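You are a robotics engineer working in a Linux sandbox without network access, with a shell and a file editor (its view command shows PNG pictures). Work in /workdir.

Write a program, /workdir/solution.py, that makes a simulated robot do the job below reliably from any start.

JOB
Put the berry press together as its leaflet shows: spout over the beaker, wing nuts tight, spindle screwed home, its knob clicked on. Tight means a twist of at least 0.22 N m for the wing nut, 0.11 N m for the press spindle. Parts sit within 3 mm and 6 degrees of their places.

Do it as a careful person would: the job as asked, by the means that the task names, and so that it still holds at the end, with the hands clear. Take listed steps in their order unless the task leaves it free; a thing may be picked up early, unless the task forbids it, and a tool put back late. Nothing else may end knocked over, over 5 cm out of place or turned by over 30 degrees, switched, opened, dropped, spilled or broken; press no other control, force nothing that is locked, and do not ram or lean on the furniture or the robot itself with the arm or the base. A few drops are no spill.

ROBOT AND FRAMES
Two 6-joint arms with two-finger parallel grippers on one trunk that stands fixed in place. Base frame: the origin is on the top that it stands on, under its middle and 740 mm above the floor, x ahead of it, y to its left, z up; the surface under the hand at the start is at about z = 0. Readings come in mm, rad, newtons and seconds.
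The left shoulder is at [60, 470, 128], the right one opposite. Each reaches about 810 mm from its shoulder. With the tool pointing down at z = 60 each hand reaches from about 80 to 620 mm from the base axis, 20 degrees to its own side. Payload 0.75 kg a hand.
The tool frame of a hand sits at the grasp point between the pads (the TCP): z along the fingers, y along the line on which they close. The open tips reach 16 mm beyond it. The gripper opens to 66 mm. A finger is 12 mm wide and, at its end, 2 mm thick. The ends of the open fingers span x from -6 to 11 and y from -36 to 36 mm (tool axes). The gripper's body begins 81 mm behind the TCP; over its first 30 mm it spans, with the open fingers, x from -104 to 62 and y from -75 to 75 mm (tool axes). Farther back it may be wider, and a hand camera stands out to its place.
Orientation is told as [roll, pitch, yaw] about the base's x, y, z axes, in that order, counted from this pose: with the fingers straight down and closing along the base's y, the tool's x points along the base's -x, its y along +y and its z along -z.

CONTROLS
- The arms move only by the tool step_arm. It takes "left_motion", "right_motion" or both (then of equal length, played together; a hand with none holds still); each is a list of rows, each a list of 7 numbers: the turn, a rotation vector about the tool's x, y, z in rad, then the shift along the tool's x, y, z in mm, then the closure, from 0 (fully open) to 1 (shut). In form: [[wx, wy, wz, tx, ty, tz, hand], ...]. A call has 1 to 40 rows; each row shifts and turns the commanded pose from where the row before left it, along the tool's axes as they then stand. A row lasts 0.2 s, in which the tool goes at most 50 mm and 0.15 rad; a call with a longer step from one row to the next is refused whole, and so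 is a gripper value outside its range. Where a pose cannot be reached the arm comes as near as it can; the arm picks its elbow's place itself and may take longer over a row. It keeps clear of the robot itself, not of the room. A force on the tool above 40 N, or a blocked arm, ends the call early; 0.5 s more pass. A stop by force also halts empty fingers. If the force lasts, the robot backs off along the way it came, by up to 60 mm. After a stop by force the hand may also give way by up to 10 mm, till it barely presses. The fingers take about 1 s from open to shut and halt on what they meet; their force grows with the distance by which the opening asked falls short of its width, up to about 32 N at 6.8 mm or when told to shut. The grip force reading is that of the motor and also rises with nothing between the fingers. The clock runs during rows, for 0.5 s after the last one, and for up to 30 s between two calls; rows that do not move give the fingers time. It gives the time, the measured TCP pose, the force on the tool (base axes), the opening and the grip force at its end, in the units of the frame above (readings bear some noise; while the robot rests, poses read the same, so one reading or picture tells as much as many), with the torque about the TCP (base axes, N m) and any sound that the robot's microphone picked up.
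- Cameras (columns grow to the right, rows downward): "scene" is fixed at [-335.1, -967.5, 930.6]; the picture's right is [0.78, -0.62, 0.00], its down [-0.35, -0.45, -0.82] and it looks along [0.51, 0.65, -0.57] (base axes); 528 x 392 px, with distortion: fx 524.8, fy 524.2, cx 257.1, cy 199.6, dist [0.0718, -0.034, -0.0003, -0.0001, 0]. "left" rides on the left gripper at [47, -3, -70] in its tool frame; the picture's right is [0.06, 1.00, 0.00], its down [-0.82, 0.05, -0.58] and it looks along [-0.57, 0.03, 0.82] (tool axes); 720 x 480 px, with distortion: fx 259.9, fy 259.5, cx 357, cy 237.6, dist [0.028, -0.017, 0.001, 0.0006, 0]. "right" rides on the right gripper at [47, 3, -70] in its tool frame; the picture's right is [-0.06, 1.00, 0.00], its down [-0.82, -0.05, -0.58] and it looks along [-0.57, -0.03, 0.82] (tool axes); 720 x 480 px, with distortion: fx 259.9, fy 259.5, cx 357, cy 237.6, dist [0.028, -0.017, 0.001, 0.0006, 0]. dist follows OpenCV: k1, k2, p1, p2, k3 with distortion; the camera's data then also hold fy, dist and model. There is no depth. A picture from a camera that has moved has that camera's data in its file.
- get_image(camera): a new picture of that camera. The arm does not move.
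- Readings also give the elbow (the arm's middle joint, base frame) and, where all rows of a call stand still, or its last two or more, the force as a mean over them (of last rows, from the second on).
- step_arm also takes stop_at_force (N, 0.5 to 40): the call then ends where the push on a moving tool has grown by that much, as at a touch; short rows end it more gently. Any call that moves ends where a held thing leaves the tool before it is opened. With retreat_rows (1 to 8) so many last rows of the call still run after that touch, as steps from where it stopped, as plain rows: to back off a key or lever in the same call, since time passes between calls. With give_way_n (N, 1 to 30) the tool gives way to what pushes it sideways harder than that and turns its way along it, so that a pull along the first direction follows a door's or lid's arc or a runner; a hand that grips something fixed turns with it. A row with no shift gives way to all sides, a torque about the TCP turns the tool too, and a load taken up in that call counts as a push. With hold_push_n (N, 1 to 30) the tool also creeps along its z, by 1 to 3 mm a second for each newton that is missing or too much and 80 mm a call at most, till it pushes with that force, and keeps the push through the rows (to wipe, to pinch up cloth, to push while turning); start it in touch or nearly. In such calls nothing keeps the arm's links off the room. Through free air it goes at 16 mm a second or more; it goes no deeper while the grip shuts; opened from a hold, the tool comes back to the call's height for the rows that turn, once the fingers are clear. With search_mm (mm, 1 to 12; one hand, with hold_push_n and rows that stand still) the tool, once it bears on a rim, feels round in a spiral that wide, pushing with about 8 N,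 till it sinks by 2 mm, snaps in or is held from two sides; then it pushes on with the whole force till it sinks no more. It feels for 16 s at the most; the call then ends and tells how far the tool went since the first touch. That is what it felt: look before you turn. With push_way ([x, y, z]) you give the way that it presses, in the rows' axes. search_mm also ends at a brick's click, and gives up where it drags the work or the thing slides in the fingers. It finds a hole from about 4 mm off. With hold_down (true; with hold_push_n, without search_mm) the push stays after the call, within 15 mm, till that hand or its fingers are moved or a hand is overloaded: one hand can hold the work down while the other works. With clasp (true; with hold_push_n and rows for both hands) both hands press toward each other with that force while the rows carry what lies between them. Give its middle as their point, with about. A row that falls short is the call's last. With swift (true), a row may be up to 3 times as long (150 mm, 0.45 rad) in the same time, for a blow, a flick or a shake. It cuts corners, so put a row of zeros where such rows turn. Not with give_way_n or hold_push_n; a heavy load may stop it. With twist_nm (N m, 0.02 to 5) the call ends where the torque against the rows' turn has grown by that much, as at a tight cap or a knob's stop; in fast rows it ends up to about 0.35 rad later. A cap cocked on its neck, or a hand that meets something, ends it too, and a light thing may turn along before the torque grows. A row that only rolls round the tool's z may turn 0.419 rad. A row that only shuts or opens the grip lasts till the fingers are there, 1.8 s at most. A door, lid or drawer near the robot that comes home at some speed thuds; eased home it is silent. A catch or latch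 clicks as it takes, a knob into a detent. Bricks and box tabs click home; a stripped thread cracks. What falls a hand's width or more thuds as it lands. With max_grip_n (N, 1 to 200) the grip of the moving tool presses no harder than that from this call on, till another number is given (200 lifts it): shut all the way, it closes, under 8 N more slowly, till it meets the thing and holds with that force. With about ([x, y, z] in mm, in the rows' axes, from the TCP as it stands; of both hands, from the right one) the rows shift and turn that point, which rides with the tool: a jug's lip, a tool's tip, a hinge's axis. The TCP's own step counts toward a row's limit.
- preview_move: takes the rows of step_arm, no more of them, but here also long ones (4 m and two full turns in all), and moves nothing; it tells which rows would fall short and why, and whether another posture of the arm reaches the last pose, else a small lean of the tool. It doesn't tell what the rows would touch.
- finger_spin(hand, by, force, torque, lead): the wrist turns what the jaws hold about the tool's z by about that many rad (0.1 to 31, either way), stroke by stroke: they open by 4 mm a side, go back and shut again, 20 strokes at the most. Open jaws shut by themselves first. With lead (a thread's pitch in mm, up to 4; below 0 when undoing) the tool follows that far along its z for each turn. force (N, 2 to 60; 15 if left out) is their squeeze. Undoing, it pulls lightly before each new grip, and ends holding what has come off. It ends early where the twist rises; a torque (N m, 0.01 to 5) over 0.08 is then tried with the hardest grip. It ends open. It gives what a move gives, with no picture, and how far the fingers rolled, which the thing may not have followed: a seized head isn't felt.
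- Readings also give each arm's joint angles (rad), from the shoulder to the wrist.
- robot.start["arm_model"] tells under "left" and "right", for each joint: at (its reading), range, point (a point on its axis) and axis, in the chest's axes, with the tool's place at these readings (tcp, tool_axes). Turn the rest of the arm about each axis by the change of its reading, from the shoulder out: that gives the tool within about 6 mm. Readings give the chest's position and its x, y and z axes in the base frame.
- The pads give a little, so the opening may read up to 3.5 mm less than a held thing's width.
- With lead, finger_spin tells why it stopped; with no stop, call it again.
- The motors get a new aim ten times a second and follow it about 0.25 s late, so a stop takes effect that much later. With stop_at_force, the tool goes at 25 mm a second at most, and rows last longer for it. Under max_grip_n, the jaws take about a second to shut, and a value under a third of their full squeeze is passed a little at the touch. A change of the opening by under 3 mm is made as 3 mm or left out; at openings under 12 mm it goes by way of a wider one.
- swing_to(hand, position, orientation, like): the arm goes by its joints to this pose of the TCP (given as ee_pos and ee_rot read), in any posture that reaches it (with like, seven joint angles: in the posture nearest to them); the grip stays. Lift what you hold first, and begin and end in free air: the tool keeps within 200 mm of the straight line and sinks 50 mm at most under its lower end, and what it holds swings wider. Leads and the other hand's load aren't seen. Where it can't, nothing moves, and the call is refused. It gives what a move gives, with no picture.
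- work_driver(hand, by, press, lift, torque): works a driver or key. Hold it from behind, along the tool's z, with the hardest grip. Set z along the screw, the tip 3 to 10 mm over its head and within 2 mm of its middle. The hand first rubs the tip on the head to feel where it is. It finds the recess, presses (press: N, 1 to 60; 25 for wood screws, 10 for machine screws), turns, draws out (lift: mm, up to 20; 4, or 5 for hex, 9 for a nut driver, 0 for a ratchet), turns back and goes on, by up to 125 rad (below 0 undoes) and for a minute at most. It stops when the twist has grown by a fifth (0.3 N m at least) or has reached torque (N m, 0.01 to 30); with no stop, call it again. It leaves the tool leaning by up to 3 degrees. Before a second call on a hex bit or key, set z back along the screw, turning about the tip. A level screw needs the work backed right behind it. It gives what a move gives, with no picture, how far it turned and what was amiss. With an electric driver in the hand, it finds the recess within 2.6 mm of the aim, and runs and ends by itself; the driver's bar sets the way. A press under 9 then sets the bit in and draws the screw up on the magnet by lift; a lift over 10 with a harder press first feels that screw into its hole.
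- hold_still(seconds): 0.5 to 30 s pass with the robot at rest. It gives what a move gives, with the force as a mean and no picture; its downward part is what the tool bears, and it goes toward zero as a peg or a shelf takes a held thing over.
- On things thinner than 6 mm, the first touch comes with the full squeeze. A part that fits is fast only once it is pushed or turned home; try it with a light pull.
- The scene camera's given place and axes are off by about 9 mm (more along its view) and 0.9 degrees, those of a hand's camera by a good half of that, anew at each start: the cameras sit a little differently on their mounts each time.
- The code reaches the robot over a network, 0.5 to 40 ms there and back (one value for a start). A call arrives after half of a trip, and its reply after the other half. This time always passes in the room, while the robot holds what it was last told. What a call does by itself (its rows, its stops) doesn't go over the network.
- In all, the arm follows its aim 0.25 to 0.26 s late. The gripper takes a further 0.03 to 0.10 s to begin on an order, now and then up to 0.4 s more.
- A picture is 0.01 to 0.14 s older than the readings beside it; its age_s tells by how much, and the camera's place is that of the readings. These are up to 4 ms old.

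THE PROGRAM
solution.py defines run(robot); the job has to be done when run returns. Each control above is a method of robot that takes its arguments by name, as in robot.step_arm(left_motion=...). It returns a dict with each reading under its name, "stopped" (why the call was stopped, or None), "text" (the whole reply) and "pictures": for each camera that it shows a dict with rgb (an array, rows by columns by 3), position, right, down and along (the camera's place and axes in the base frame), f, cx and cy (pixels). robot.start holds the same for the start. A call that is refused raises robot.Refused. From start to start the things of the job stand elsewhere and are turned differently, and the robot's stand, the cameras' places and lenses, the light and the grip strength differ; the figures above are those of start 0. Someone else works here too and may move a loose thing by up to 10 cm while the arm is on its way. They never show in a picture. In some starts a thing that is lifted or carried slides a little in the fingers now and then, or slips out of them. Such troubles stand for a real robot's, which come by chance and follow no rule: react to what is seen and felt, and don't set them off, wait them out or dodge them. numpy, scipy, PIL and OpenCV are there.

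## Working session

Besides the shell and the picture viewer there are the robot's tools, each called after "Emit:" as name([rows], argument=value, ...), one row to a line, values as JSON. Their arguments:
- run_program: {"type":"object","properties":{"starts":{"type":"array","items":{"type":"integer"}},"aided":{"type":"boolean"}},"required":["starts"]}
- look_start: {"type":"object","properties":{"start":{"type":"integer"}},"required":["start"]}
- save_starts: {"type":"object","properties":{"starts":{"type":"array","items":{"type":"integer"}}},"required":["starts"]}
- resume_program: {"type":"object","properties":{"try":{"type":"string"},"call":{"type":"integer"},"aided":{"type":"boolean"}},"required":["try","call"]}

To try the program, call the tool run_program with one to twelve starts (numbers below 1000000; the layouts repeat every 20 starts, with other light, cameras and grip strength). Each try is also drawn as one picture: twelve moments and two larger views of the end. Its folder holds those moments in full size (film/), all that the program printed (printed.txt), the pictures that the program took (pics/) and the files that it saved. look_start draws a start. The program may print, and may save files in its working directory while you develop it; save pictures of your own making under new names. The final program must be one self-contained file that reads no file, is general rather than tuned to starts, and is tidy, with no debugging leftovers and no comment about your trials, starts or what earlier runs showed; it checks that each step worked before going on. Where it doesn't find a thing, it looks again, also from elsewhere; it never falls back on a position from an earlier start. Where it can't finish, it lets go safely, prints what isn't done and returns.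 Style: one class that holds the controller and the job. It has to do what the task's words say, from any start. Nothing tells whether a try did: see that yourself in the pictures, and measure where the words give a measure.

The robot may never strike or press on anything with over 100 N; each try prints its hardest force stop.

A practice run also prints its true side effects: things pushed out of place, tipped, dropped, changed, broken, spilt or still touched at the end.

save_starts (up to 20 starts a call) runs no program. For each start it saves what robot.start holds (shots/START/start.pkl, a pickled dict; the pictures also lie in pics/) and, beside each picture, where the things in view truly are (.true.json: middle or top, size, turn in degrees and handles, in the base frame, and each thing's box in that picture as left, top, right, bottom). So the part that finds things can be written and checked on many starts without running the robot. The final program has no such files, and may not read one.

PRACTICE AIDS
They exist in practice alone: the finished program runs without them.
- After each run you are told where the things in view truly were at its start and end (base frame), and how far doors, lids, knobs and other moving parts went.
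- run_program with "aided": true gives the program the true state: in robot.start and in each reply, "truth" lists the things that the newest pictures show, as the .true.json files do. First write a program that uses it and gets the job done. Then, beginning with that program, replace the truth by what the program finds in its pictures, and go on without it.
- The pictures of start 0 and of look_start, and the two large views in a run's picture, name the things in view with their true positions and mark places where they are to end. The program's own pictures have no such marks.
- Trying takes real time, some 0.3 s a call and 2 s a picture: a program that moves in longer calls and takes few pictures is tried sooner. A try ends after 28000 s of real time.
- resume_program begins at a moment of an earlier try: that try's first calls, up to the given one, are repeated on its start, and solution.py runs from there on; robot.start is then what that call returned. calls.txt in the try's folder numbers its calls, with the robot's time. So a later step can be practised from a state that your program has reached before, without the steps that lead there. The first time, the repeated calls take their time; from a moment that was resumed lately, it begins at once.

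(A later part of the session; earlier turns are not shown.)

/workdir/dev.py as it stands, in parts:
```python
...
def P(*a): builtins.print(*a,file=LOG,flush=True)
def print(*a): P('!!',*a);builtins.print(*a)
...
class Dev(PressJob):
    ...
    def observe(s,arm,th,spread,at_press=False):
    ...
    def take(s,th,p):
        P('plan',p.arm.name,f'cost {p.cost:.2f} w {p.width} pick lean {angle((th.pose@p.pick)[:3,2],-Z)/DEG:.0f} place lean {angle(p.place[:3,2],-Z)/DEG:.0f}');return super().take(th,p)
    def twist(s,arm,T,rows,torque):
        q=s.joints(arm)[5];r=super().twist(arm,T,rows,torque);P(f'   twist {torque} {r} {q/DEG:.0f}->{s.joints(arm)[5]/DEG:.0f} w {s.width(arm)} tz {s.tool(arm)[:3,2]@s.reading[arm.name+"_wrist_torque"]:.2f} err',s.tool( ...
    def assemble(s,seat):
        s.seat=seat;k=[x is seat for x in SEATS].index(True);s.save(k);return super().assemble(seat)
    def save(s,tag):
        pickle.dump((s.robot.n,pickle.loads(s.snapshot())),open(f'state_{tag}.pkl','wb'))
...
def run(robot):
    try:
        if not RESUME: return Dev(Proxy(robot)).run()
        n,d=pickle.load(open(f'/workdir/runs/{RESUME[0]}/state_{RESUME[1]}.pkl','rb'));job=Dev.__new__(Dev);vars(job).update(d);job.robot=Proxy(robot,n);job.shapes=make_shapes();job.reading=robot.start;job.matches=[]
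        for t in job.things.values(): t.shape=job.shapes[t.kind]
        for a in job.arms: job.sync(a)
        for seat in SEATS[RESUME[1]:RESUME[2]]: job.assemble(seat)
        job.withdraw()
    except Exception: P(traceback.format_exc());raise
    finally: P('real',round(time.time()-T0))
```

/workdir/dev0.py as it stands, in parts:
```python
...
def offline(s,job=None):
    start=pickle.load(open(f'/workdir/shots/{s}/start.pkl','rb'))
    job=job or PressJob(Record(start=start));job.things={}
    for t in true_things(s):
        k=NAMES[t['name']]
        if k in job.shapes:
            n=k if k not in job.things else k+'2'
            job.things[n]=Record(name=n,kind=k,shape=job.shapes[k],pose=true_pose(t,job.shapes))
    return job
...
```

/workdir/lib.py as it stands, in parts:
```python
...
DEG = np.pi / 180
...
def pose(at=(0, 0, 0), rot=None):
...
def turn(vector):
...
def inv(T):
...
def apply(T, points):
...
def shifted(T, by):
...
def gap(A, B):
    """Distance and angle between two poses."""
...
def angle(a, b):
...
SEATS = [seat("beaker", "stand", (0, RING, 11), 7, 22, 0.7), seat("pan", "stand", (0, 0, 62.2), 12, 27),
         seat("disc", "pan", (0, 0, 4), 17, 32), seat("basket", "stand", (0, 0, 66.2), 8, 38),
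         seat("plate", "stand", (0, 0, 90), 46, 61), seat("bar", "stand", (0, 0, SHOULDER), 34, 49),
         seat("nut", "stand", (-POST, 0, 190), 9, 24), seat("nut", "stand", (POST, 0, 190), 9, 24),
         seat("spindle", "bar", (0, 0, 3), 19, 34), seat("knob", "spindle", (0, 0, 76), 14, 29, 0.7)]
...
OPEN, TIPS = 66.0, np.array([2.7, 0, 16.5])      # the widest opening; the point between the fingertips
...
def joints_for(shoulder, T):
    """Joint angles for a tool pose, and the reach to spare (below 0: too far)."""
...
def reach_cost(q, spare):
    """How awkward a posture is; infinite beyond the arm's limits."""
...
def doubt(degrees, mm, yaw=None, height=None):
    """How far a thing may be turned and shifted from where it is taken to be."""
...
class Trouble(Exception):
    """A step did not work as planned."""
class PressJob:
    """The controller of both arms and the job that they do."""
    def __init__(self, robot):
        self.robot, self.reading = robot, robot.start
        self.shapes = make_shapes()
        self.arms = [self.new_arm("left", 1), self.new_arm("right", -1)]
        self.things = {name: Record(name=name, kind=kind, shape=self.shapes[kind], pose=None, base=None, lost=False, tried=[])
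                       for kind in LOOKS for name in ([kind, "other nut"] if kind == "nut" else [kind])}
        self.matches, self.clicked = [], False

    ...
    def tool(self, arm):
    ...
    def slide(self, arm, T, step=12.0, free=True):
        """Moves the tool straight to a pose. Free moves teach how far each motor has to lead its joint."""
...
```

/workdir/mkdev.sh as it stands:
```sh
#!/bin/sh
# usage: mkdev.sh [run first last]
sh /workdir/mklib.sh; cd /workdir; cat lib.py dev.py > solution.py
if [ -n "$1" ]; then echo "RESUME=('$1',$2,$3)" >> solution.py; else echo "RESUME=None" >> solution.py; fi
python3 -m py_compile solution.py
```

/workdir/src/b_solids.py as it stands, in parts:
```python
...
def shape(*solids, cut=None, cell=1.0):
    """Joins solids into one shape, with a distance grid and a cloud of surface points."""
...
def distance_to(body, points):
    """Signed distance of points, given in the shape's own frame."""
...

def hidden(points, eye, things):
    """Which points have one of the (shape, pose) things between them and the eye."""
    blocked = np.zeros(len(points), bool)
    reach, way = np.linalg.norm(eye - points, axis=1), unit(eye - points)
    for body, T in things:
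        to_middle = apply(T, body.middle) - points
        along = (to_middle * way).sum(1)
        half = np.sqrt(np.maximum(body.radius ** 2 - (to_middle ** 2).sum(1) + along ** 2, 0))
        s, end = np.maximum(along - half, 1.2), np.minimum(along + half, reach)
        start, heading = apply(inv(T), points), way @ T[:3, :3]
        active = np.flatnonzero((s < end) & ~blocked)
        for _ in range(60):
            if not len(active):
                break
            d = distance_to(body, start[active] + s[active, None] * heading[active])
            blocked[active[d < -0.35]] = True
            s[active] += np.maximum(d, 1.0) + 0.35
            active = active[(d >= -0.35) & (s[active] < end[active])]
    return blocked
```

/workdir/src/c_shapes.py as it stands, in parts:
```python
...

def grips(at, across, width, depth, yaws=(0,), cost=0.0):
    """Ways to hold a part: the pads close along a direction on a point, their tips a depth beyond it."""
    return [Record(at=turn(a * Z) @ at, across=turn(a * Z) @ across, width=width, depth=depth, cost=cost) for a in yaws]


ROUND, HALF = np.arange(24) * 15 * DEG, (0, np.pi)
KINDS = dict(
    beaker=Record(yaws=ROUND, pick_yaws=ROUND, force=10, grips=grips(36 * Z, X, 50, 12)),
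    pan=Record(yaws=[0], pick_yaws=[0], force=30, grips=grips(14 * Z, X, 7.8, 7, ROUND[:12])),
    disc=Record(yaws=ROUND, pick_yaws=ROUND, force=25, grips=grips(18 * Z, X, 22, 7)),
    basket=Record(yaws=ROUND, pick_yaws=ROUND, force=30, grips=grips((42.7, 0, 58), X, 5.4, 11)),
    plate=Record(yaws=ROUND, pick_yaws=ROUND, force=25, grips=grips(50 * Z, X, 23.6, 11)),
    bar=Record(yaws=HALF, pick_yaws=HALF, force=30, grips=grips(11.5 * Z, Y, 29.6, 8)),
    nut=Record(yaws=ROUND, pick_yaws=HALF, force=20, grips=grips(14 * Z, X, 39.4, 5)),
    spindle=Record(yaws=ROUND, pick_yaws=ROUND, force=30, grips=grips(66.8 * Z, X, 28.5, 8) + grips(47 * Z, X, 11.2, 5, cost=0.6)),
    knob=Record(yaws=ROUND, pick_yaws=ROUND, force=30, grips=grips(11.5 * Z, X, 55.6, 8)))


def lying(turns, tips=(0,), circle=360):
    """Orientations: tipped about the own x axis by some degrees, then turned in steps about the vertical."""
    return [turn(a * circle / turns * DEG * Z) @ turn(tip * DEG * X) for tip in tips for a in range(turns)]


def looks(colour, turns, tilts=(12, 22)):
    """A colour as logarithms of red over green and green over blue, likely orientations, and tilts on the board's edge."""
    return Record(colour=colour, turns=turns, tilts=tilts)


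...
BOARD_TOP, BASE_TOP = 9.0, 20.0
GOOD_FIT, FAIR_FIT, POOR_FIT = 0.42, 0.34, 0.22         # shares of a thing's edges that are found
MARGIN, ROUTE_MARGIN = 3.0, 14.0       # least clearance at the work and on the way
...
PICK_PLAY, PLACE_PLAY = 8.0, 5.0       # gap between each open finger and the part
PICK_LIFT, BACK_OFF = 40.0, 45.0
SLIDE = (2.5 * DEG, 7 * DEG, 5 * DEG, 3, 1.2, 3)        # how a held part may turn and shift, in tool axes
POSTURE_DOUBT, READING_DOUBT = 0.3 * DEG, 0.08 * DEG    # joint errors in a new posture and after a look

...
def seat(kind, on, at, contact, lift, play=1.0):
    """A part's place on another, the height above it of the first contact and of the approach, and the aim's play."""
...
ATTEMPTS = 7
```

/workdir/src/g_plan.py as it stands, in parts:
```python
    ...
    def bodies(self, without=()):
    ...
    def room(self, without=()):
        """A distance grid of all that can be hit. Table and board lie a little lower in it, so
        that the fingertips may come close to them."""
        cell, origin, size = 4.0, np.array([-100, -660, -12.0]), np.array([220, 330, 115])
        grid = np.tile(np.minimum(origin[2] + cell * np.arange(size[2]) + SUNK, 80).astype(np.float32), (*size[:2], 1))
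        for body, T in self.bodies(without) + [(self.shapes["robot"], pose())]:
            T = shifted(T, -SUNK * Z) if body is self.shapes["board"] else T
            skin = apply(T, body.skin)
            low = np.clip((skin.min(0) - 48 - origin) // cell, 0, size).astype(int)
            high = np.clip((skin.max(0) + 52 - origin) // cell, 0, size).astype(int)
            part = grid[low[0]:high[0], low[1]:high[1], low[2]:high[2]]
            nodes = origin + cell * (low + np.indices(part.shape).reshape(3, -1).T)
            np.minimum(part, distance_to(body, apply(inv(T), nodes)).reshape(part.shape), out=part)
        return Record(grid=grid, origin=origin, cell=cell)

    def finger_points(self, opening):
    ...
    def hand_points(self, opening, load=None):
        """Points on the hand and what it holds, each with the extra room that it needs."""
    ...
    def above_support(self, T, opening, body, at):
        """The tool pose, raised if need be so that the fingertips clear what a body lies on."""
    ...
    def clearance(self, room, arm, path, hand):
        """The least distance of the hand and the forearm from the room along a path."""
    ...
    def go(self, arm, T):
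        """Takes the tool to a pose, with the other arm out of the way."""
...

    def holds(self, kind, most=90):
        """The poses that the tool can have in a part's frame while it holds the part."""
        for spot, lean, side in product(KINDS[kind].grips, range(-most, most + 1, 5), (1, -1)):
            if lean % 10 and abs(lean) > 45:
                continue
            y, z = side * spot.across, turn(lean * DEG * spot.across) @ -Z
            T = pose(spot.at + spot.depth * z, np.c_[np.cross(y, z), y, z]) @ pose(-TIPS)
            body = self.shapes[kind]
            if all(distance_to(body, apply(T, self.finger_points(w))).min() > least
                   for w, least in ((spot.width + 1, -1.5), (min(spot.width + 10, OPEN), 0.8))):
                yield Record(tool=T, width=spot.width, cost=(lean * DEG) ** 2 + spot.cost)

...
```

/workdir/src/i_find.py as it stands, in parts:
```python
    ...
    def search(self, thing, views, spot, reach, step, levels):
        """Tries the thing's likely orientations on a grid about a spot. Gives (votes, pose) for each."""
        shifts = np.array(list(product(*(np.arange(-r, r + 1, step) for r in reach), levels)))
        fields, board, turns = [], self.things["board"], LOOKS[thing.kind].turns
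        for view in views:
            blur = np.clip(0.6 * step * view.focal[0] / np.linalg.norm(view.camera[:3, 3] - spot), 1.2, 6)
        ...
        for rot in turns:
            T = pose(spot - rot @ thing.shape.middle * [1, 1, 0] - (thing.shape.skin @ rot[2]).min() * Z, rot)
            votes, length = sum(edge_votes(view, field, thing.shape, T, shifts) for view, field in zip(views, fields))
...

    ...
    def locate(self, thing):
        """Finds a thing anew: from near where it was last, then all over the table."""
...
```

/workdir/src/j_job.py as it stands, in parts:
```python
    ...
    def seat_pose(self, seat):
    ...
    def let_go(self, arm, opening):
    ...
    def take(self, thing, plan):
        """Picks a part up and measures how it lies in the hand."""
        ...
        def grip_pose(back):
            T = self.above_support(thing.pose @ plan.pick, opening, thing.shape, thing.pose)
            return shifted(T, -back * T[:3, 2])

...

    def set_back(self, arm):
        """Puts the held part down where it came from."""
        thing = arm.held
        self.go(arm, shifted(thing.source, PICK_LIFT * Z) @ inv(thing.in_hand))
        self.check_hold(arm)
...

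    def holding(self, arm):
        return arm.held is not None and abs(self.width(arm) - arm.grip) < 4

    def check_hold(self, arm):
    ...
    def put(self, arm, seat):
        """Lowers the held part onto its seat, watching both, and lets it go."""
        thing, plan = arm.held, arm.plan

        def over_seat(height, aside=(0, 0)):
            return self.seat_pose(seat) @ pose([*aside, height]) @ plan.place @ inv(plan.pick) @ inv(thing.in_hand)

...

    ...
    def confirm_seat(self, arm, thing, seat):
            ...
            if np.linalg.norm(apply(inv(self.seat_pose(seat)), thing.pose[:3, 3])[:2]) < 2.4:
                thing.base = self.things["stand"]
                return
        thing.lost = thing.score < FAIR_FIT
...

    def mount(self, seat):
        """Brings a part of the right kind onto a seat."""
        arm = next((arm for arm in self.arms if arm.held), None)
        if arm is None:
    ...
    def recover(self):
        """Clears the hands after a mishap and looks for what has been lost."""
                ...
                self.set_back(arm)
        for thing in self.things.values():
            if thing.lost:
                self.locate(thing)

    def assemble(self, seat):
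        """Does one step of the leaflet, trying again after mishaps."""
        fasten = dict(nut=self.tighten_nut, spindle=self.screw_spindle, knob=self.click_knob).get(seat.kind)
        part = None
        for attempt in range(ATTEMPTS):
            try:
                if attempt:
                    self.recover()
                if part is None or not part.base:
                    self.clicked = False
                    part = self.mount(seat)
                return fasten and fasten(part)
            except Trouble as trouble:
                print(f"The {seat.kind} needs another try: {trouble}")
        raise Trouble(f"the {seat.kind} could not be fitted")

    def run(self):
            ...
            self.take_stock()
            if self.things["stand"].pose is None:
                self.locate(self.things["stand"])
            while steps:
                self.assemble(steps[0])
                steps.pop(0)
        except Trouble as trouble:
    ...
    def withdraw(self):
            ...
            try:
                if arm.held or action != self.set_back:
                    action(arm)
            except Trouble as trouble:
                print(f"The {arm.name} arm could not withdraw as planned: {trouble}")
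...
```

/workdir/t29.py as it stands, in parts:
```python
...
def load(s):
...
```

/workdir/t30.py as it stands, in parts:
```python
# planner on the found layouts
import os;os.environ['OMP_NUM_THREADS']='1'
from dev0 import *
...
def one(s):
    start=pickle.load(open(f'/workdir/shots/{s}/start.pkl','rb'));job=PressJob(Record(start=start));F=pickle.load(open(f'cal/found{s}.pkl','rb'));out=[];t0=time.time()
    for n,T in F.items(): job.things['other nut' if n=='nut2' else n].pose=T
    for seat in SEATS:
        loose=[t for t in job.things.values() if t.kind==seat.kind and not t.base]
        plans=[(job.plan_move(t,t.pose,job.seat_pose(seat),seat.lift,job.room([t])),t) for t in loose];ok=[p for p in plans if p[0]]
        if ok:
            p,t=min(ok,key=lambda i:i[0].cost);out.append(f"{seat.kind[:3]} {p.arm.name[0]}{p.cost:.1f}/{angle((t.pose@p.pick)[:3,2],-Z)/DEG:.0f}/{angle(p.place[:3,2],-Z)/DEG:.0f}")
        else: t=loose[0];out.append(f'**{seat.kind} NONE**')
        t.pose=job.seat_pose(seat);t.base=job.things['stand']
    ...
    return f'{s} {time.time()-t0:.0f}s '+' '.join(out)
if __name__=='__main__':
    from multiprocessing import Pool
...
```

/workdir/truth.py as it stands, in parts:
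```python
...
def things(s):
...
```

```bash
cd /workdir && python3 - <<'E'
def sub(f,a,b,n=1):
    s=open(f).read();assert a in s,(f,a);open(f,'w').write(s.replace(a,b,n))
G='src/g_plan.py'
s=open(G).read()
s=s[:s.index('    def holds(self')]+'''    def holds(self, kind):
        """The poses that the tool can have in a part's frame while it holds the part."""
        for spot, lean, side in product(KINDS[kind].grips, range(-150, 151, 5), (1, -1)):
            if lean % 10 and abs(lean) > 45:
                continue
            y, z = side * spot.across, turn(lean * DEG * spot.across) @ -Z
            T = pose(spot.at + spot.depth * z, np.c_[np.cross(y, z), y, z]) @ pose(-TIPS)
            if all(distance_to(self.shapes[kind], apply(T, self.finger_points(w))).min() > least
                   for w, least in ((spot.width + 1, -1.5), (min(spot.width + 10, OPEN), 0.8))):
                yield Record(tool=T, width=spot.width, cost=spot.cost)

    def access(self, arm, room, site, hold):
        """The best tool pose for a hold at a site, where the hand can come, close or open, and go.
        It comes or goes along its own axis with open fingers, and straight up with the part."""
        rated = []
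        for T in site.poses @ hold.tool:
            if T[2, 2] > 0.01 or any(gap(T, tried)[1] < 25 * DEG for tried in site.avoid):
                continue
            stations = [joints_for(arm.shoulder, S) for S in (T, shifted(T, site.lift * Z), shifted(T, -BACK_OFF * T[:3, 2]))]
            if abs(np.ptp([q for q, _ in stations], axis=0)).max() < 1:
                rated.append((np.mean([reach_cost(*s) for s in stations]) + angle(T[:3, 2], -Z) ** 2, T, [q for q, _ in stations]))
        best, hand = Record(cost=np.inf, tool=None), self.hand_points(min(hold.width + 2 * site.play, OPEN))
        for cost, T, (there, above, behind) in sorted(rated, key=lambda item: item[0]):
            if cost >= best.cost:
                break
            free = self.clearance(room, arm, [there], hand)
            if free >= MARGIN:
                free = min(free, self.clearance(room, arm, [above, behind, (there + above) / 2, (there + behind) / 2], hand))
                cost += max(0, 1 - (free - MARGIN) / 6)
            if free >= MARGIN and cost < best.cost:
                best = Record(cost=cost, tool=T)
        return best

    def plan_move(self, room, holds, source, target, limit=np.inf):
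        """The best arm and hold to take a part from one site to another, or None."""
        def least_cost(k):
            return holds[k].cost + sum(np.arccos(np.clip((-site.poses[:, 2] @ holds[k].tool[:, 2]).max(), -1, 1)) ** 2
                                       for site in (source, target))

        def access(arm, site, k):
            if (arm.name, k) not in site.known:
                site.known[arm.name, k] = self.access(arm, room, site, holds[k])
            return site.known[arm.name, k]

        best = None
        for k, arm in product(sorted(range(len(holds)), key=least_cost), self.arms):
            if least_cost(k) >= limit:
                break
            if access(arm, source, k).cost < limit:
                pick, place = access(arm, source, k), access(arm, target, k)
                if holds[k].cost + pick.cost + place.cost < limit:
                    limit, grip = holds[k].cost + pick.cost + place.cost, inv(source.at) @ pick.tool
                    best = Record(arm=arm, width=holds[k].width, cost=limit, grip=grip, end=place.tool @ inv(grip), halfway=False)
        return best

    def free_spots(self, thing, count=5):
        """Places on the board with the most room for a thing."""
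        board = self.things["board"]
        half = board.shape.high[:2] - thing.shape.radius - 10
        spots = apply(board.pose, list(product(*(np.arange(-h, h, 10) for h in half), [BOARD_TOP])))
        free = np.min([distance_to(body, apply(inv(T), spots + 10 * Z))
                       for body, T in self.bodies([thing, board]) + [(self.shapes["robot"], pose())]], 0)
        for _ in range(count):
            spot = spots[free.argmax()]
            if free.max() > thing.shape.radius + 15:
                yield spot
            free = free * (np.linalg.norm(spots - spot, axis=1) > 70)

    def plan_for(self, thing, seat):
        """How to get a part to its seat. Where no good hold serves both ends, it is first put down halfway."""
        kind, room, holds = KINDS[thing.kind], self.room([thing]), list(self.holds(thing.kind))

        def site(at, yaws, play=PICK_PLAY, lift=PICK_LIFT, avoid=()):
            return Record(at=at, poses=np.array([at @ pose(rot=turn(a * Z)) for a in yaws]), play=play, lift=lift, avoid=avoid, known={})

        source = site(thing.pose, kind.pick_yaws, avoid=thing.tried[-3:])
        target = site(self.seat_pose(seat), kind.yaws, PLACE_PLAY, seat.lift)
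        best = self.plan_move(room, holds, source, target)
        limit = (best.cost if best else 12) - REGRIP_COST
        for spot, tip, yaw in product(self.free_spots(thing), kind.rests, ROUND[::3]) if limit > 0 else ():
            rot = turn(yaw * Z) @ turn(tip * DEG * X)
            halfway = site(resting(thing.shape, rot, spot), kind.pick_yaws)
            second = self.plan_move(room, holds, halfway, target, limit)
            first = second and self.plan_move(room, holds, source, halfway, limit - second.cost)
            if first:
                best, limit = first, first.cost + second.cost
                best.cost, best.halfway = limit + REGRIP_COST, True
        return best
'''
open(G,'w').write(s)
sub('src/b_solids.py','''def hidden(points''','''def resting(body, rot, spot):
    """The pose in which a shape, turned as given, lies on a level spot."""
    return pose(spot - rot @ body.middle * [1, 1, 0] - (body.skin @ rot[2]).min() * Z, rot)


def hidden(points''')
sub('src/i_find.py','T = pose(spot - rot @ thing.shape.middle * [1, 1, 0] - (thing.shape.skin @ rot[2]).min() * Z, rot)','T = resting(thing.shape, rot, spot)')
C='src/c_shapes.py'
s=open(C).read()
a=s.index('ROUND, HALF =');b=s.index('def lying(')
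s=s[:a]+'''ROUND, HALF = np.arange(24) * 15 * DEG, (0, np.pi)


def handling(force, ways, pick_yaws=ROUND, yaws=ROUND, rests=(0,)):
    """A part's grip force and grips, the turns about its axis that leave it alike and that its seat allows,
    and the tilts in degrees at which it lies still."""
    return Record(force=force, grips=ways, pick_yaws=pick_yaws, yaws=yaws, rests=rests)


KINDS = dict(
    beaker=handling(10, grips(36 * Z, X, 50, 12)),
    pan=handling(30, grips(14 * Z, X, 7.8, 7, ROUND[:12]), [0], [0]),
    disc=handling(25, grips(18 * Z, X, 22, 7)),
    basket=handling(30, grips((42.7, 0, 58), X, 5.4, 11)),
    plate=handling(25, grips(50 * Z, X, 23.6, 11)),
    bar=handling(30, grips(11.5 * Z, Y, 29.6, 8), HALF, HALF),
    nut=handling(20, grips(14 * Z, X, 39.4, 5), HALF, rests=(0, 90)),
    spindle=handling(30, grips(66.8 * Z, X, 28.5, 8) + grips(47 * Z, X, 11.2, 5, cost=0.6), rests=(80,)),
    knob=handling(30, grips(11.5 * Z, X, 55.6, 8)))


'''+s[b:]
s=s.replace('PICK_LIFT, BACK_OFF = 40.0, 45.0\n','PICK_LIFT, BACK_OFF = 40.0, 45.0\nREGRIP_COST = 1.2                      # on the scale of the tool\'s squared lean\n')
open(C,'w').write(s)
J='src/j_job.py'
sub(J,'''            return self.seat_pose(seat) @ pose([*aside, height]) @ plan.place @ inv(plan.pick) @ inv(thing.in_hand)''','''            return self.seat_pose(seat) @ pose([*aside, height], plan.end[:3, :3] @ level) @ inv(thing.in_hand)''')
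sub(J,'''self.seat_pose(seat) @ pose([*aside, height], plan.end[:3, :3] @ level)''','''self.seat_pose(seat) @ pose([*aside, height], rot)''')
sub(J,'''        thing, plan = arm.held, arm.plan

''','''        thing, plan = arm.held, arm.plan
        rot = (inv(self.seat_pose(seat)) @ plan.end)[:3, :3]

''')
s=open(J).read().replace('plan.pick','plan.grip')
a=s.index('    def set_back(');b=s.index('    def holding(')
s=s[:a]+'''    def set_down(self, arm, at):
        """Puts the held part down on the table."""
        thing = arm.held
        self.go(arm, shifted(at, PICK_LIFT * Z) @ inv(thing.in_hand))
        for height in (10, 0):
            self.check_hold(arm)
            self.observe(arm, thing, doubt(2, 1.5))
            self.slide(arm, shifted(self.above_support(at @ inv(thing.in_hand), arm.grip, thing.shape, at), height * Z), 5)
        self.let_go(arm, arm.plan.width + 2 * PICK_PLAY)
        self.observe(arm, thing, doubt(3, 3))
        thing.lost = thing.score < GOOD_FIT

    def set_back(self, arm):
        if arm.held:
            self.set_down(arm, arm.held.source)

'''+s[b:]
a=s.index('        arm = next((arm for arm in self.arms if arm.held), None)');b=s.index('        thing = arm.held\n        self.put(arm, seat)')
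s=s[:a]+'''        for _ in range(4):
            arm = next((arm for arm in self.arms if arm.held), None) or self.fetch(seat)
            if not arm.plan.halfway:
                break
            self.set_down(arm, arm.plan.end)
        else:
            raise Trouble(f"no grip takes the {seat.kind} to its seat")
'''+s[b:]
s=s.replace('''    def mount(self, seat):''','''    def fetch(self, seat):
        """Picks up the loose part that is easiest to bring to a seat. Returns the arm that holds it."""
        loose = [thing for thing in self.things.values() if thing.kind == seat.kind and not thing.base]
        for thing in loose:
            if thing.pose is None or thing.lost:
                self.locate(thing)
        plans = [(plan, thing) for thing in loose if (plan := self.plan_for(thing, seat))]
        if not plans:
            loose[0].lost, loose[0].tried = True, []
            raise Trouble(f"no grip takes the {seat.kind} to its seat")
        plan, thing = min(plans, key=lambda item: item[0].cost)
        self.take(thing, plan)
        return plan.arm

    def mount(self, seat):''')
s=s.replace('''                if arm.held or action != self.set_back:
                    action(arm)
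''','''                action(arm)
''')
open(J,'w').write(s)
D='dev.py'
s=open(D).read().replace('plan.pick','plan.grip').replace('p.pick','p.grip').replace("angle(p.place[:3,2],-Z)/DEG:.0f}'","angle((p.end@p.grip)[:3,2],-Z)/DEG:.0f} halfway {p.halfway}'")
open(D,'w').write(s)
T='t30.py'
sub(T,'job.plan_move(t,t.pose,job.seat_pose(seat),seat.lift,job.room([t]))','job.plan_for(t,seat)')
sub(T,'''{angle((t.pose@p.pick)[:3,2],-Z)/DEG:.0f}/{angle(p.place[:3,2],-Z)/DEG:.0f}")
''','''{angle((t.pose@p.grip)[:3,2],-Z)/DEG:.0f}/{angle((p.end@p.grip)[:3,2],-Z)/DEG:.0f}")
            if p.halfway:
                t.pose=p.end;p=job.plan_for(t,seat);out.append(f"=>({t.pose[0,3]:.0f},{t.pose[1,3]:.0f},t{angle(t.pose[:3,2],Z)/DEG:.0f}) {p.arm.name[0]}{p.cost:.1f}/{angle((t.pose@p.grip)[:3,2],-Z)/DEG:.0f}/{angle((p.end@p.grip)[:3,2],-Z)/DEG:.0f}{'H'*p.halfway}")
''')
E
sh mkdev.sh; time python3 t30.py 0 7 8 9 11 13 15 19
```

```text
0 36s bea l0.2/14/15 pan l1.4/40/40 dis r0.6/25/25 bas r0.0/0/0 pla r0.0/5/5 bar r0.1/10/10 nut r2.5/11/10 =>(367,-392,t90) r1.3/40/50 **nut NONE** spi l1.1/35/45 kno r0.2/15/15
7 35s bea l0.0/1/1 pan l0.0/5/5 dis l0.0/0/1 bas r0.0/5/5 pla r0.2/15/15 bar r0.3/20/20 nut l2.7/8/79 **nut NONE** spi l0.2/15/15 kno r0.5/25/25
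8 51s bea l0.1/12/10 pan l0.0/5/5 dis l0.0/0/0 bas r0.2/15/15 pla r0.4/20/20 bar r0.6/20/25 nut r1.5/32/60 nut r1.5/41/50 spi l5.1/46/80 kno r0.8/29/30
9 42s bea l0.2/15/15 pan l0.1/5/5 dis l0.0/0/0 bas r0.0/0/0 pla r0.0/2/10 bar r0.1/10/10 nut r1.4/41/50 nut r3.5/3/40 =>(322,-220,t90) r1.3/40/50 spi l0.8/36/35 kno r0.3/20/20
11 80s bea l0.0/1/0 pan l0.0/5/5 dis l0.0/0/0 bas l0.3/19/20 pla r1.7/0/0 =>(417,-74,t0) l0.5/25/25 bar l0.3/15/15 nut l0.0/3/5 **nut NONE** spi l2.2/44/60 kno l0.8/36/35
13 58s bea l0.0/1/0 pan l0.1/5/5 dis l0.0/0/0 bas r0.0/5/5 pla r0.1/9/10 bar r0.2/15/15 nut l2.1/28/70 nut r2.6/2/0 =>(403,-243,t90) r1.3/40/50 **spindle NONE** kno r0.4/18/20
15 56s bea l0.1/10/10 pan l0.0/5/5 dis l0.0/0/0 bas r0.6/20/20 pla r0.7/19/30 bar l0.8/35/35 nut r1.4/29/60 nut r3.1/13/30 =>(297,-239,t90) r1.3/40/50 spi l1.0/40/40 kno l0.2/17/15
19 55s bea l0.0/1/0 pan l0.0/5/5 dis l0.1/5/5 bas r0.0/0/0 pla r0.0/5/5 bar r0.1/10/10 nut r1.3/42/50 nut r1.9/23/70 spi r2.6/20/10 =>(275,-295,t80) r1.0/40/40 kno r0.4/18/20
real	3m58.409s
user	6m18.339s
sys	0m31.358s
```

```bash
cd /workdir && cat > t31.py <<'E'
import os;os.environ['OMP_NUM_THREADS']='1'
from dev0 import *
import sys
def staged(s,upto):
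    start=pickle.load(open(f'/workdir/shots/{s}/start.pkl','rb'));job=PressJob(Record(start=start));F=pickle.load(open(f'cal/found{s}.pkl','rb'))
    for n,T in F.items(): job.things['other nut' if n=='nut2' else n].pose=T
    for seat in SEATS[:upto]:
        t=job.things[seat.kind];t.pose=job.seat_pose(seat);t.base=job.things['stand']
    return job
if __name__=='__main__':
  for s in(0,7,11):
    job=staged(s,6);holds=list(job.holds('nut'));print(s,len(holds),sorted({round(angle(h.tool[:3,2],-Z)/DEG) for h in holds}))
    def site(at, yaws, play=PICK_PLAY, lift=PICK_LIFT, avoid=()): return Record(at=at, poses=np.array([at @ pose(rot=turn(a * Z)) for a in yaws]), play=play, lift=lift, avoid=avoid, known={})
    for n in('nut','other nut'):
        t=job.things[n];room=job.room([t]);print(n,t.pose[:3,3],t.pose[:3,2],t.pose[:3,0],[p[:2].round() for p in job.free_spots(t)])
        for arm in job.arms:
            A=[(job.access(arm,room,site(t.pose,HALF),h).cost,angle(h.tool[:3,2],-Z)/DEG) for h in holds];print('  ',arm.name,sorted({(round(b),round(a,1)) for a,b in A if a<9}).__repr__().replace('np.float64','')[:400])
    for seat in SEATS[6:8]:
        for arm in job.arms:
            A=[(job.access(arm,room,site(job.seat_pose(seat),ROUND,5,24),h).cost,angle(h.tool[:3,2],-Z)/DEG) for h in holds];print('  seat',seat.at,arm.name,sorted({round(b) for a,b in A if a<9}))
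E
python3 t31.py
```

```text
0 82 [0, 5, 10, 15, 20, 25, 30, 35, 40, 45, 50, 60, 70, 80, 90, 100, 110, 120, 130, 140, 150]
nut [196.82 -95.    18.38] [0.8  0.6  0.02] [-0.6   0.8   0.01] [array([ 458., -392.]), array([ 418., -332.]), array([ 378., -392.]), array([229., 158.]), array([229., 228.])]
   left [(80, (0.7)), (90, (0.9))]
   right [(80, (0.6)), (90, (0.1)), (90, (0.2)), (100, (0.1)), (100, (0.2)), (110, (0.2)), (120, (0.4)), (130, (0.6)), (130, (0.7)), (140, (1.0)), (150, (1.5))]
other nut [505.94 -29.38  10.01] [-0.14  0.94  0.3 ] [-0.82 -0.28  0.5 ] [array([ 458., -392.]), array([ 418., -332.]), array([ 378., -392.]), array([229., 158.]), array([229., 228.])]
   left []
   right []
  seat [-85.   0. 190.] left [15, 20, 25, 30, 35, 40, 45, 50, 60, 70, 80, 90]
  seat [-85.   0. 190.] right [20, 25, 30, 35, 40, 45, 50, 60, 70, 80, 90]
  seat [ 85.   0. 190.] left [50, 60, 70, 80, 90]
  seat [ 85.   0. 190.] right [0, 5, 10, 15, 20, 25, 30, 35, 40, 45, 50, 60, 70, 80, 90]
7 82 [0, 5, 10, 15, 20, 25, 30, 35, 40, 45, 50, 60, 70, 80, 90, 100, 110, 120, 130, 140, 150]
nut [147.19 -77.86  16.54] [-0.15  0.99  0.03] [-0.99 -0.15  0.01] [array([ 398., -264.]), array([ 348., -214.]), array([170., 247.]), array([250., 257.]), array([ 328., -294.])]
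   left [(80, (0.7)), (90, (0.7))]
   right [(80, (1.1)), (90, (0.7)), (90, (0.9)), (100, (0.8)), (100, (0.9)), (110, (1.0)), (110, (1.1)), (120, (1.3)), (120, (1.4)), (130, (1.9)), (140, (2.0))]
other nut [422.62  19.95  20.98] [-1.    0.01 -0.05] [-0.01 -1.   -0.01] [array([ 398., -264.]), array([ 348., -214.]), array([170., 247.]), array([250., 257.]), array([ 328., -294.])]
   left []
   right []
  seat [-85.   0. 190.] left [0, 5, 10, 15, 20, 25, 30, 35, 40, 45, 50, 60, 70, 80, 90]
  seat [-85.   0. 190.] right [35, 40, 45, 50, 60, 70]
  seat [ 85.   0. 190.] left [20, 25, 30, 35, 40, 45, 50, 60, 70, 80]
  seat [ 85.   0. 190.] right [0, 5, 10, 15, 20, 25, 30, 35, 40, 45, 50, 60, 70, 80, 90]
11 82 [0, 5, 10, 15, 20, 25, 30, 35, 40, 45, 50, 60, 70, 80, 90, 100, 110, 120, 130, 140, 150]
nut [456.95  38.22  18.02] [ 0.99 -0.16 -0.03] [0.16 0.99 0.03] [array([ 436., -182.]), array([ 387., -131.]), array([328., -89.]), array([439., -82.]), array([ 336., -179.])]
   left []
   right []
other nut [168.41 173.57   1.47] [ 0.04 -0.04  1.  ] [0.03 1.   0.04] [array([ 436., -182.]), array([ 387., -131.]), array([328., -89.]), array([ 336., -179.]), array([282., 373.])]
   left [(0, (0.1)), (5, (0.0)), (5, (0.1)), (10, (0.1)), (15, (0.1)), (20, (0.1)), (20, (0.2)), (25, (0.2)), (30, (0.3)), (35, (0.4)), (40, (0.5)), (40, (0.6)), (45, (0.6)), (45, (0.7)), (50, (0.8)), (60, (1.2))]
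   right []
  seat [-85.   0. 190.] left [0, 5, 10, 15, 20, 25, 30, 35, 40, 45, 50, 60, 70, 80, 90]
  seat [-85.   0. 190.] right [70]
  seat [ 85.   0. 190.] left [5, 10, 15, 20, 25, 30, 35, 40, 45, 50, 60, 70, 80, 90]
  seat [ 85.   0. 190.] right [25, 30, 35, 40, 45, 50, 60, 70, 80, 90]
```

```bash
cd /workdir && cat > t32.py <<'E'
from t31 import *
job=staged(7,6);t=job.things['other nut'];room=job.room([t]);arm=job.arms[0]
print({n:x.pose[:3,3].round() for n,x in job.things.items() if x.pose is not None})
for h in job.holds('nut'):
  for a in HALF:
    T=t.pose@pose(rot=turn(a*Z))@h.tool
    if T[2,2]<-0.9:
        q,sp=joints_for(arm.shoulder,T);H=job.hand_points(55);P=apply(T,H[:,:3]);d=distance_to(room,P)-H[:,3];k=d.argmin()
        print(T[:3,2],T[:3,0],round(sp),(q/DEG).round(),round(reach_cost(q,sp),2),round(job.clearance(room,arm,[q],H),1),H[k].round(),P[k].round())
E
python3 t32.py
```

```text
{'board': array([288.,  26.,   2.]), 'leaflet': array([558., 375.,   4.]), 'stand': array([313.,  26.,  11.]), 'bar': array([311.,  25., 176.]), 'basket': array([312.,  26.,  77.]), 'beaker': array([217.,  26.,  21.]), 'block': array([385., 339.,  13.]), 'disc': array([312.,  26.,  77.]), 'pan': array([313.,  26.,  73.]), 'plate': array([312.,  25., 101.]), 'knob': array([ 186., -275.,    9.]), 'nut': array([147., -78.,  17.]), 'other nut': array([423.,  20.,  21.]), 'spindle': array([384., 339.,  17.])}
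[-0.3   0.02 -0.95] [ 0.95 -0.   -0.3 ] -12 [-48.  70. -79. -13. 111. 129.] inf -7.6 [-84. -21. -78.   5.] [353.  40. 132.]
[-0.3   0.02 -0.95] [-0.95  0.    0.3 ] -15 [-48.  70. -79. -13. 111. -51.] inf -5.2 [ -3. -28.  12.   0.] [414.  -8.  18.]
[-0.13  0.01 -0.99] [ 0.99 -0.01 -0.13] 10 [-51.  58. -58.  -5.  95. 130.] 0.95 -13.4 [-104.   -5.  -80.    5.] [315.  24. 125.]
[-0.13  0.01 -0.99] [-0.99  0.01  0.13] 7 [-50.  60. -61.  -5.  96. -50.] 1.12 -3.5 [ 62.  10. -85.   5.] [362.  29. 124.]
[ 0.05  0.01 -1.  ] [ 1.   -0.01  0.05] 33 [-53.  50. -41.   3.  80. 127.] 0.13 -12.2 [ -84.   -5. -125.    5.] [316.  24. 153.]
[ 0.05  0.01 -1.  ] [-1.    0.01 -0.05] 29 [-53.  51. -43.   3.  81. -53.] 0.1 -6.5 [ 56.  21. -78.   5.] [351.  40. 108.]
[ 0.22  0.01 -0.98] [ 0.98 -0.01  0.22] 54 [-56.  44. -30.  12.  69. 121.] 0.09 -14.0 [ -64.   -5. -125.    5.] [314.  24. 139.]
[ 0.22  0.01 -0.98] [-0.98  0.01 -0.22] 51 [-56.  45. -31.  12.  70. -59.] 0.02 -7.7 [ 51.  24. -85.   5.] [341.  43. 104.]
[ 0.38  0.01 -0.92] [ 0.92 -0.01  0.38] 75 [-60.  41. -21.  23.  61. 111.] 0.08 -21.6 [ -40.   -5. -140.    5.] [311.  24. 144.]
[ 0.38  0.01 -0.92] [-0.92  0.01 -0.38] 72 [-59.  41. -22.  22.  61. -68.] 0.04 -18.4 [  26.   40. -175.    5.] [316.  59. 184.]
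[ 0.38  0.01 -0.92] [-0.92  0.01 -0.38] 72 [-59.  41. -22.  22.  61. -68.] 0.04 -18.4 [  26.   40. -175.    5.] [316.  59. 184.]
[ 0.38  0.01 -0.92] [ 0.92 -0.01  0.38] 75 [-60.  41. -21.  23.  61. 111.] 0.08 -21.6 [ -40.   -5. -140.    5.] [311.  24. 144.]
[ 0.22  0.01 -0.98] [-0.98  0.01 -0.22] 51 [-56.  45. -31.  12.  70. -59.] 0.02 -7.7 [ 51.  24. -85.   5.] [341.  43. 104.]
[ 0.22  0.01 -0.98] [ 0.98 -0.01  0.22] 54 [-56.  44. -30.  12.  69. 121.] 0.09 -14.0 [ -64.   -5. -125.    5.] [314.  24. 139.]
[ 0.05  0.01 -1.  ] [-1.    0.01 -0.05] 29 [-53.  51. -43.   3.  81. -53.] 0.1 -6.5 [ 56.  21. -78.   5.] [351.  40. 108.]
[ 0.05  0.01 -1.  ] [ 1.   -0.01  0.05] 33 [-53.  50. -41.   3.  80. 127.] 0.13 -12.2 [ -84.   -5. -125.    5.] [316.  24. 153.]
[-0.13  0.01 -0.99] [-0.99  0.01  0.13] 7 [-50.  60. -61.  -5.  96. -50.] 1.12 -3.5 [ 62.  10. -85.   5.] [362.  29. 124.]
[-0.13  0.01 -0.99] [ 0.99 -0.01 -0.13] 10 [-51.  58. -58.  -5.  95. 130.] 0.95 -13.4 [-104.   -5.  -80.    5.] [315.  24. 125.]
[-0.3   0.02 -0.95] [-0.95  0.    0.3 ] -15 [-48.  70. -79. -13. 111. -51.] inf -5.2 [ -3. -28.  12.   0.] [414.  -8.  18.]
[-0.3   0.02 -0.95] [ 0.95 -0.   -0.3 ] -12 [-48.  70. -79. -13. 111. 129.] inf -7.6 [-84. -21. -78.   5.] [353.  40. 132.]
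```

```bash
cd /workdir && python3 - <<'E'
def sub(f,a,b,n=1):
    s=open(f).read();assert a in s,(f,a);open(f,'w').write(s.replace(a,b,n))
C='src/c_shapes.py';G='src/g_plan.py';J='src/j_job.py'
sub(C,'''def grips(at, across, width, depth, yaws=(0,), cost=0.0):
    """Ways to hold a part: the pads close along a direction on a point, their tips a depth beyond it."""
    return [Record(at=turn(a * Z) @ at, across=turn(a * Z) @ across, width=width, depth=depth, cost=cost) for a in yaws]
''','''def grips(at, across, width, depth, yaws=(0,), cost=0.0, down=-Z):
    """Ways to hold a part: the pads close along a direction on a point, their tips a depth beyond it."""
    return [Record(at=turn(a * Z) @ at, across=turn(a * Z) @ across, down=down, width=width, depth=depth, cost=cost) for a in yaws]
''')
sub(C,'grips(14 * Z, X, 39.4, 5), HALF','grips(14 * Z, X, 39.4, 5) + grips(5.5 * Z, Z, 11, -1, cost=0.5, down=Y), HALF')
sub(G,'turn(lean * DEG * spot.across) @ -Z','turn(lean * DEG * spot.across) @ spot.down')
sub(G,'''(skin.min(0) - 48 - origin)''','''(skin.min(0) - 56 - origin)''')
sub(G,'''(skin.max(0) + 52 - origin)''','''(skin.max(0) + 60 - origin)''')
s=open(G).read()
s=s[:s.index('    def plan_for(')]+'''    def plan_for(self, thing, seat, now=None):
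        """How to get a part to its seat. Where no good hold serves both ends, it is first put down halfway.
        Given the room as it is now, the part is only brought to a place from which it can be taken later."""
        kind, room, holds = KINDS[thing.kind], self.room([thing]), list(self.holds(thing.kind))

        def site(at, yaws, room, play=PICK_PLAY, lift=PICK_LIFT, avoid=()):
            poses = np.array([at @ pose(rot=turn(a * Z)) for a in yaws])
            return Record(at=at, poses=poses, room=room, play=play, lift=lift, avoid=avoid, known={})

        source = site(thing.pose, kind.pick_yaws, now.room if now else room, avoid=thing.tried[-3:])
        target = site(self.seat_pose(seat), kind.yaws, room, PLACE_PLAY, seat.lift)
        best = None if now else self.plan_move(holds, source, target)
        limit = (best.cost if best else 12) - REGRIP_COST
        spots = now.spots if now else self.free_spots(thing)
        for spot, tip, yaw in product(spots, kind.rests, ROUND[::3]) if limit > 0 else ():
            at = resting(thing.shape, turn(yaw * Z) @ turn(tip * DEG * X), spot)
            second = self.plan_move(holds, site(at, kind.pick_yaws, room), target, limit)
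            first = second and self.plan_move(holds, source, site(at, kind.pick_yaws, source.room), limit - second.cost)
            if first:
                best, limit = first, first.cost + second.cost
                best.cost, best.halfway = limit + REGRIP_COST, True
        return best

    def plan_early(self, thing):
        """How to move a part now that the growing press would put out of reach; None if there is no need."""
        now = Record(room=self.room([thing]), spots=self.free_spots(thing))
        poses, plan = [part.pose for part in self.things.values()], None
        for seat in SEATS:
            if seat.kind == thing.kind:
                later = self.plan_for(thing, seat)
                plan = self.plan_for(thing, seat, now) if later is None or later.cost > 4 else None
                break
            if not self.things[seat.kind].base:
                self.things[seat.kind].pose = self.seat_pose(seat)
        for part, part.pose in zip(self.things.values(), poses):
            pass
        return plan
'''
s=s.replace('''        for part, part.pose in zip(self.things.values(), poses):
            pass
''','''        for part, T in zip(self.things.values(), poses):
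            part.pose = T
''')
s=s.replace('def access(self, arm, room, site, hold):','def access(self, arm, site, hold):').replace('self.access(arm, room, site, holds[k])','self.access(arm, site, holds[k])')
s=s.replace('def plan_move(self, room, holds, source','def plan_move(self, holds, source')
s=s.replace('self.clearance(room, arm, [there], hand)','self.clearance(site.room, arm, [there], hand)').replace('self.clearance(room, arm, [above, behind','self.clearance(site.room, arm, [above, behind')
s=s.replace('''        for _ in range(count):
            spot = spots[free.argmax()]
            if free.max() > thing.shape.radius + 15:
                yield spot
            free = free * (np.linalg.norm(spots - spot, axis=1) > 70)
''','''        chosen = []
        while len(chosen) < count and free.max() > thing.shape.radius + 12:
            chosen.append(spots[free.argmax()])
            free = free * (np.linalg.norm(spots - chosen[-1], axis=1) > 80)
        return chosen
''').replace('count=5','count=6')
open(G,'w').write(s)
sub(J,'''    def assemble(self, seat):
        """Does one step of the leaflet, trying again after mishaps."""
        fasten = dict(nut=self.tighten_nut, spindle=self.screw_spindle, knob=self.click_knob).get(seat.kind)
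        part = None
        for attempt in range(ATTEMPTS):
            try:
                if attempt:
                    self.recover()
                if part is None or not part.base:
                    self.clicked = False
                    part = self.mount(seat)
                return fasten and fasten(part)
            except Trouble as trouble:
                print(f"The {seat.kind} needs another try: {trouble}")
        raise Trouble(f"the {seat.kind} could not be fitted")
''','''    def persist(self, step, subject):
        """Does a step, trying again after mishaps."""
        for attempt in range(ATTEMPTS):
            try:
                if attempt:
                    self.recover()
                return step(subject)
            except Trouble as trouble:
                print(f"The {subject.kind} needs another try: {trouble}")
        raise Trouble(f"the {subject.kind} could not be fitted")

    def clear_away(self, thing):
        """Moves a part that lies so close to the stand that it could not be taken in its turn."""
        arm = next((arm for arm in self.arms if arm.held), None)
        if arm is None and (plan := self.plan_early(thing)):
            self.take(thing, plan)
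            arm = plan.arm
        if arm:
            self.set_down(arm, arm.plan.end)

    def assemble(self, seat):
        """Does one step of the leaflet."""
        part = next((thing for thing in self.things.values() if thing.base and thing.seat is seat), None)
        part = part or self.mount(seat)
        fasten = dict(nut=self.tighten_nut, spindle=self.screw_spindle, knob=self.click_knob).get(seat.kind)
        if fasten:
            fasten(part)
''')
sub(J,'''                thing.base = self.things["stand"]
''','''                thing.base, thing.seat, self.clicked = self.things["stand"], seat, False
''')
sub(J,'''            if self.things["stand"].pose is None:
                self.locate(self.things["stand"])
            while steps:
                self.assemble(steps[0])
''','''            for thing in self.things.values():
                if thing.pose is None and (thing.kind in KINDS or thing.kind == "stand"):
                    self.persist(self.locate, thing)
            for thing in self.things.values():
                if thing.kind in KINDS and gap(thing.pose, self.things["stand"].pose)[0] < 220:
                    self.persist(self.clear_away, thing)
            while steps:
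                self.persist(self.assemble, steps[0])
''')
sub('dev.py','''    def assemble(s,seat):
        s.seat=seat;k=[x is seat for x in SEATS].index(True);s.save(k);return super().assemble(seat)
''','''    seat=SEATS[0]
    def persist(s,step,subject):
        if step.__name__=='assemble': s.seat=subject;s.save([x is subject for x in SEATS].index(True))
        return super().persist(step,subject)
''')
sub('dev.py','job.assemble(seat)','job.persist(job.assemble,seat)')
sub('dev.py',"for t in job.things.values(): t.shape=job.shapes[t.kind]","for t in job.things.values():\n            t.shape=job.shapes[t.kind]\n            if t.base: t.seat=next(x for x in SEATS if x.kind==t.kind and (x.at==t.seat.at).all())")
sub('t30.py','''    for seat in SEATS:
''','''    for t in job.things.values():
        if t.kind in KINDS and gap(t.pose,job.things['stand'].pose)[0]<220 and (p:=job.plan_early(t)):
            out.append(f"EARLY {t.name} {p.arm.name[0]}{p.cost:.1f}/w{p.width}/{angle((t.pose@p.grip)[:3,2],-Z)/DEG:.0f}/{angle((p.end@p.grip)[:3,2],-Z)/DEG:.0f}=>({p.end[0,3]:.0f},{p.end[1,3]:.0f},t{angle(p.end[:3,2],Z)/DEG:.0f})");t.pose=p.end
    out.append(f'[{time.time()-t0:.0f}s]')
    for seat in SEATS:
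''')
sub('t30.py','''{p.arm.name[0]}{p.cost:.1f}/{angle((t.pose@p.grip)[:3,2],-Z)/DEG:.0f}/{angle((p.end@p.grip)[:3,2],-Z)/DEG:.0f}")
            if''','''{p.arm.name[0]}{p.cost:.1f}/{angle((t.pose@p.grip)[:3,2],-Z)/DEG:.0f}/{angle((p.end@p.grip)[:3,2],-Z)/DEG:.0f}"+'w'*(p.width==11))
            if''')
E
sh mkdev.sh; time python3 t30.py 0 7 11 8
```

```text
0 129s [65s] bea l0.2/14/15 pan l1.4/40/40 dis r0.6/25/25 bas r0.0/0/0 pla r0.0/5/5 bar r0.1/10/10 nut r2.5/11/10 =>(357,-392,t90) r1.3/40/50 **nut NONE** spi l1.1/35/45 kno r0.2/15/15
7 109s [54s] bea l0.0/1/1 pan l0.0/5/5 dis l0.0/0/1 bas r0.0/5/5 pla r0.2/15/15 bar r0.3/20/20 nut l2.7/8/79 **nut NONE** spi l0.2/15/15 kno r0.5/25/25
11 121s [30s] bea l0.0/1/0 pan l0.0/5/5 dis l0.0/0/0 bas l0.3/19/20 pla r1.8/5/5 =>(417,-64,t0) l0.6/25/25 bar l0.3/15/15 nut l0.0/3/5 nut r3.6/27/25w =>(198,-65,t90) r1.3/40/50 spi l2.2/44/60 kno l0.8/36/35
8 73s [10s] bea l0.1/12/10 pan l0.0/5/5 dis l0.0/0/0 bas r0.2/15/15 pla r0.4/20/20 bar r0.6/20/25 nut r1.5/32/60 nut r1.5/41/50 spi l5.1/46/80 kno r0.8/29/30
real	4m5.045s
user	6m8.322s
sys	0m29.332s
```

```bash
cd /workdir && cat > t32.py <<'E'
from t31 import *
for s in(0,7):
  job=staged(s,0);t=job.things['other nut'];room=job.room([t]);print(s,t.pose.round(2)[:3],[p[:2].round() for p in job.free_spots(t)])
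  H0=list(job.holds('nut'));print([(round(angle(h.tool[:3,2],Y)/DEG)) for h in H0 if h.width==11])
  for arm in job.arms:
   for h in H0:
    for a in HALF:
      T=t.pose@pose(rot=turn(a*Z))@h.tool
      q,sp=joints_for(arm.shoulder,T)
      if T[2,2]<-0.6 and reach_cost(q,sp)<9:
        H=job.hand_points(h.width+16);P=apply(T,H[:,:3]);d=distance_to(room,P)-H[:,3];k=d.argmin();c=job.clearance(room,arm,[q],H)
        if c>-2 and a==0 or s==0 and h.width==11 and abs(T[2,2]+.9)<.03: print(arm.name,h.width,T[:3,2],round(sp),round(reach_cost(q,sp),2),round(c,1),H[k].round(),P[k].round())
E
python3 t32.py | head -70
```

```text
0 [[ -0.82   0.56  -0.14 505.94]
 [ -0.28  -0.17   0.94 -29.38]
 [  0.5    0.81   0.3   10.01]] [array([ 248., -392.]), array([ 398., -362.]), array([ 228., -222.]), array([299., 218.]), array([318.,  78.]), array([ 418., -262.])]
[150, 150, 140, 140, 130, 90, 90, 50, 45, 45, 40, 40, 35, 35, 30, 30, 25, 25, 20, 20, 15, 15, 10, 10, 5, 5, 0, 0, 5, 5, 10, 10, 15, 15, 20, 20, 25, 25, 30, 30, 35, 35, 40, 40, 45, 45, 50, 90, 90, 130, 140, 140, 150, 150]
right 11 [ 0.27  0.33 -0.91] 59 0.01 -8.8 [ 51. -15. -78.   5.] [436. -72.  79.]
right 11 [ 0.18  0.32 -0.93] 44 0.01 -4.7 [ 56. -15. -78.   5.] [438. -73.  84.]
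right 11 [ 0.18  0.32 -0.93] 49 0.13 -5.0 [-104.   20.  -80.    5.] [386. -83.  73.]
right 11 [ 0.27  0.33 -0.91] 59 0.01 -8.8 [ 51. -15. -78.   5.] [436. -72.  79.]
right 11 [ 0.1   0.31 -0.94] 29 0.11 -1.9 [ 56. -15. -78.   5.] [445. -74.  90.]
right 11 [ 0.1   0.31 -0.94] 33 0.17 -1.8 [-64.  21. -78.   5.] [433. -81.  87.]
7 [[ -0.01  -0.05  -1.   422.62]
 [ -1.    -0.01   0.01  19.95]
 [ -0.01   1.    -0.05  20.98]] [array([ 168., -163.]), array([210., 297.]), array([ 328., -254.]), array([229., 197.]), array([290., 287.]), array([ 358., -164.])]
[150, 150, 140, 140, 130, 90, 90, 50, 45, 45, 40, 40, 35, 35, 30, 30, 25, 25, 20, 20, 15, 15, 10, 10, 5, 5, 0, 0, 5, 5, 10, 10, 15, 15, 20, 20, 25, 25, 30, 30, 35, 35, 40, 40, 45, 45, 50, 90, 90, 130, 140, 140, 150, 150]
left 39.4 [-0.13  0.01 -0.99] 10 0.95 1.0 [ 6. 28. 12.  0.] [412.  -8.  19.]
left 39.4 [-0.13  0.01 -0.99] 7 1.12 0.3 [ -3. -28.  12.   0.] [414.  -8.  19.]
left 39.4 [ 0.05  0.01 -1.  ] 33 0.13 2.4 [-19. -28. -42.   3.] [384.  48.  73.]
left 39.4 [ 0.05  0.01 -1.  ] 29 0.1 1.7 [ 25.  33. -48.   3.] [384.  53.  79.]
left 39.4 [ 0.22  0.01 -0.98] 51 0.02 -1.1 [ 25.  33. -48.   3.] [374.  53.  74.]
left 11 [ 0.04 -0.49 -0.87] 111 0.09 -2.0 [  0.  48. -48.   3.] [367.  55.  74.]
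right 11 [ 0.04  0.65 -0.76] 109 0.07 0.8 [  1.  75. -74.   5.] [338. -38.  88.]
right 11 [ 0.04  0.51 -0.86] 84 0.03 -0.9 [  6.  48. -48.   3.] [367. -16.  73.]
```

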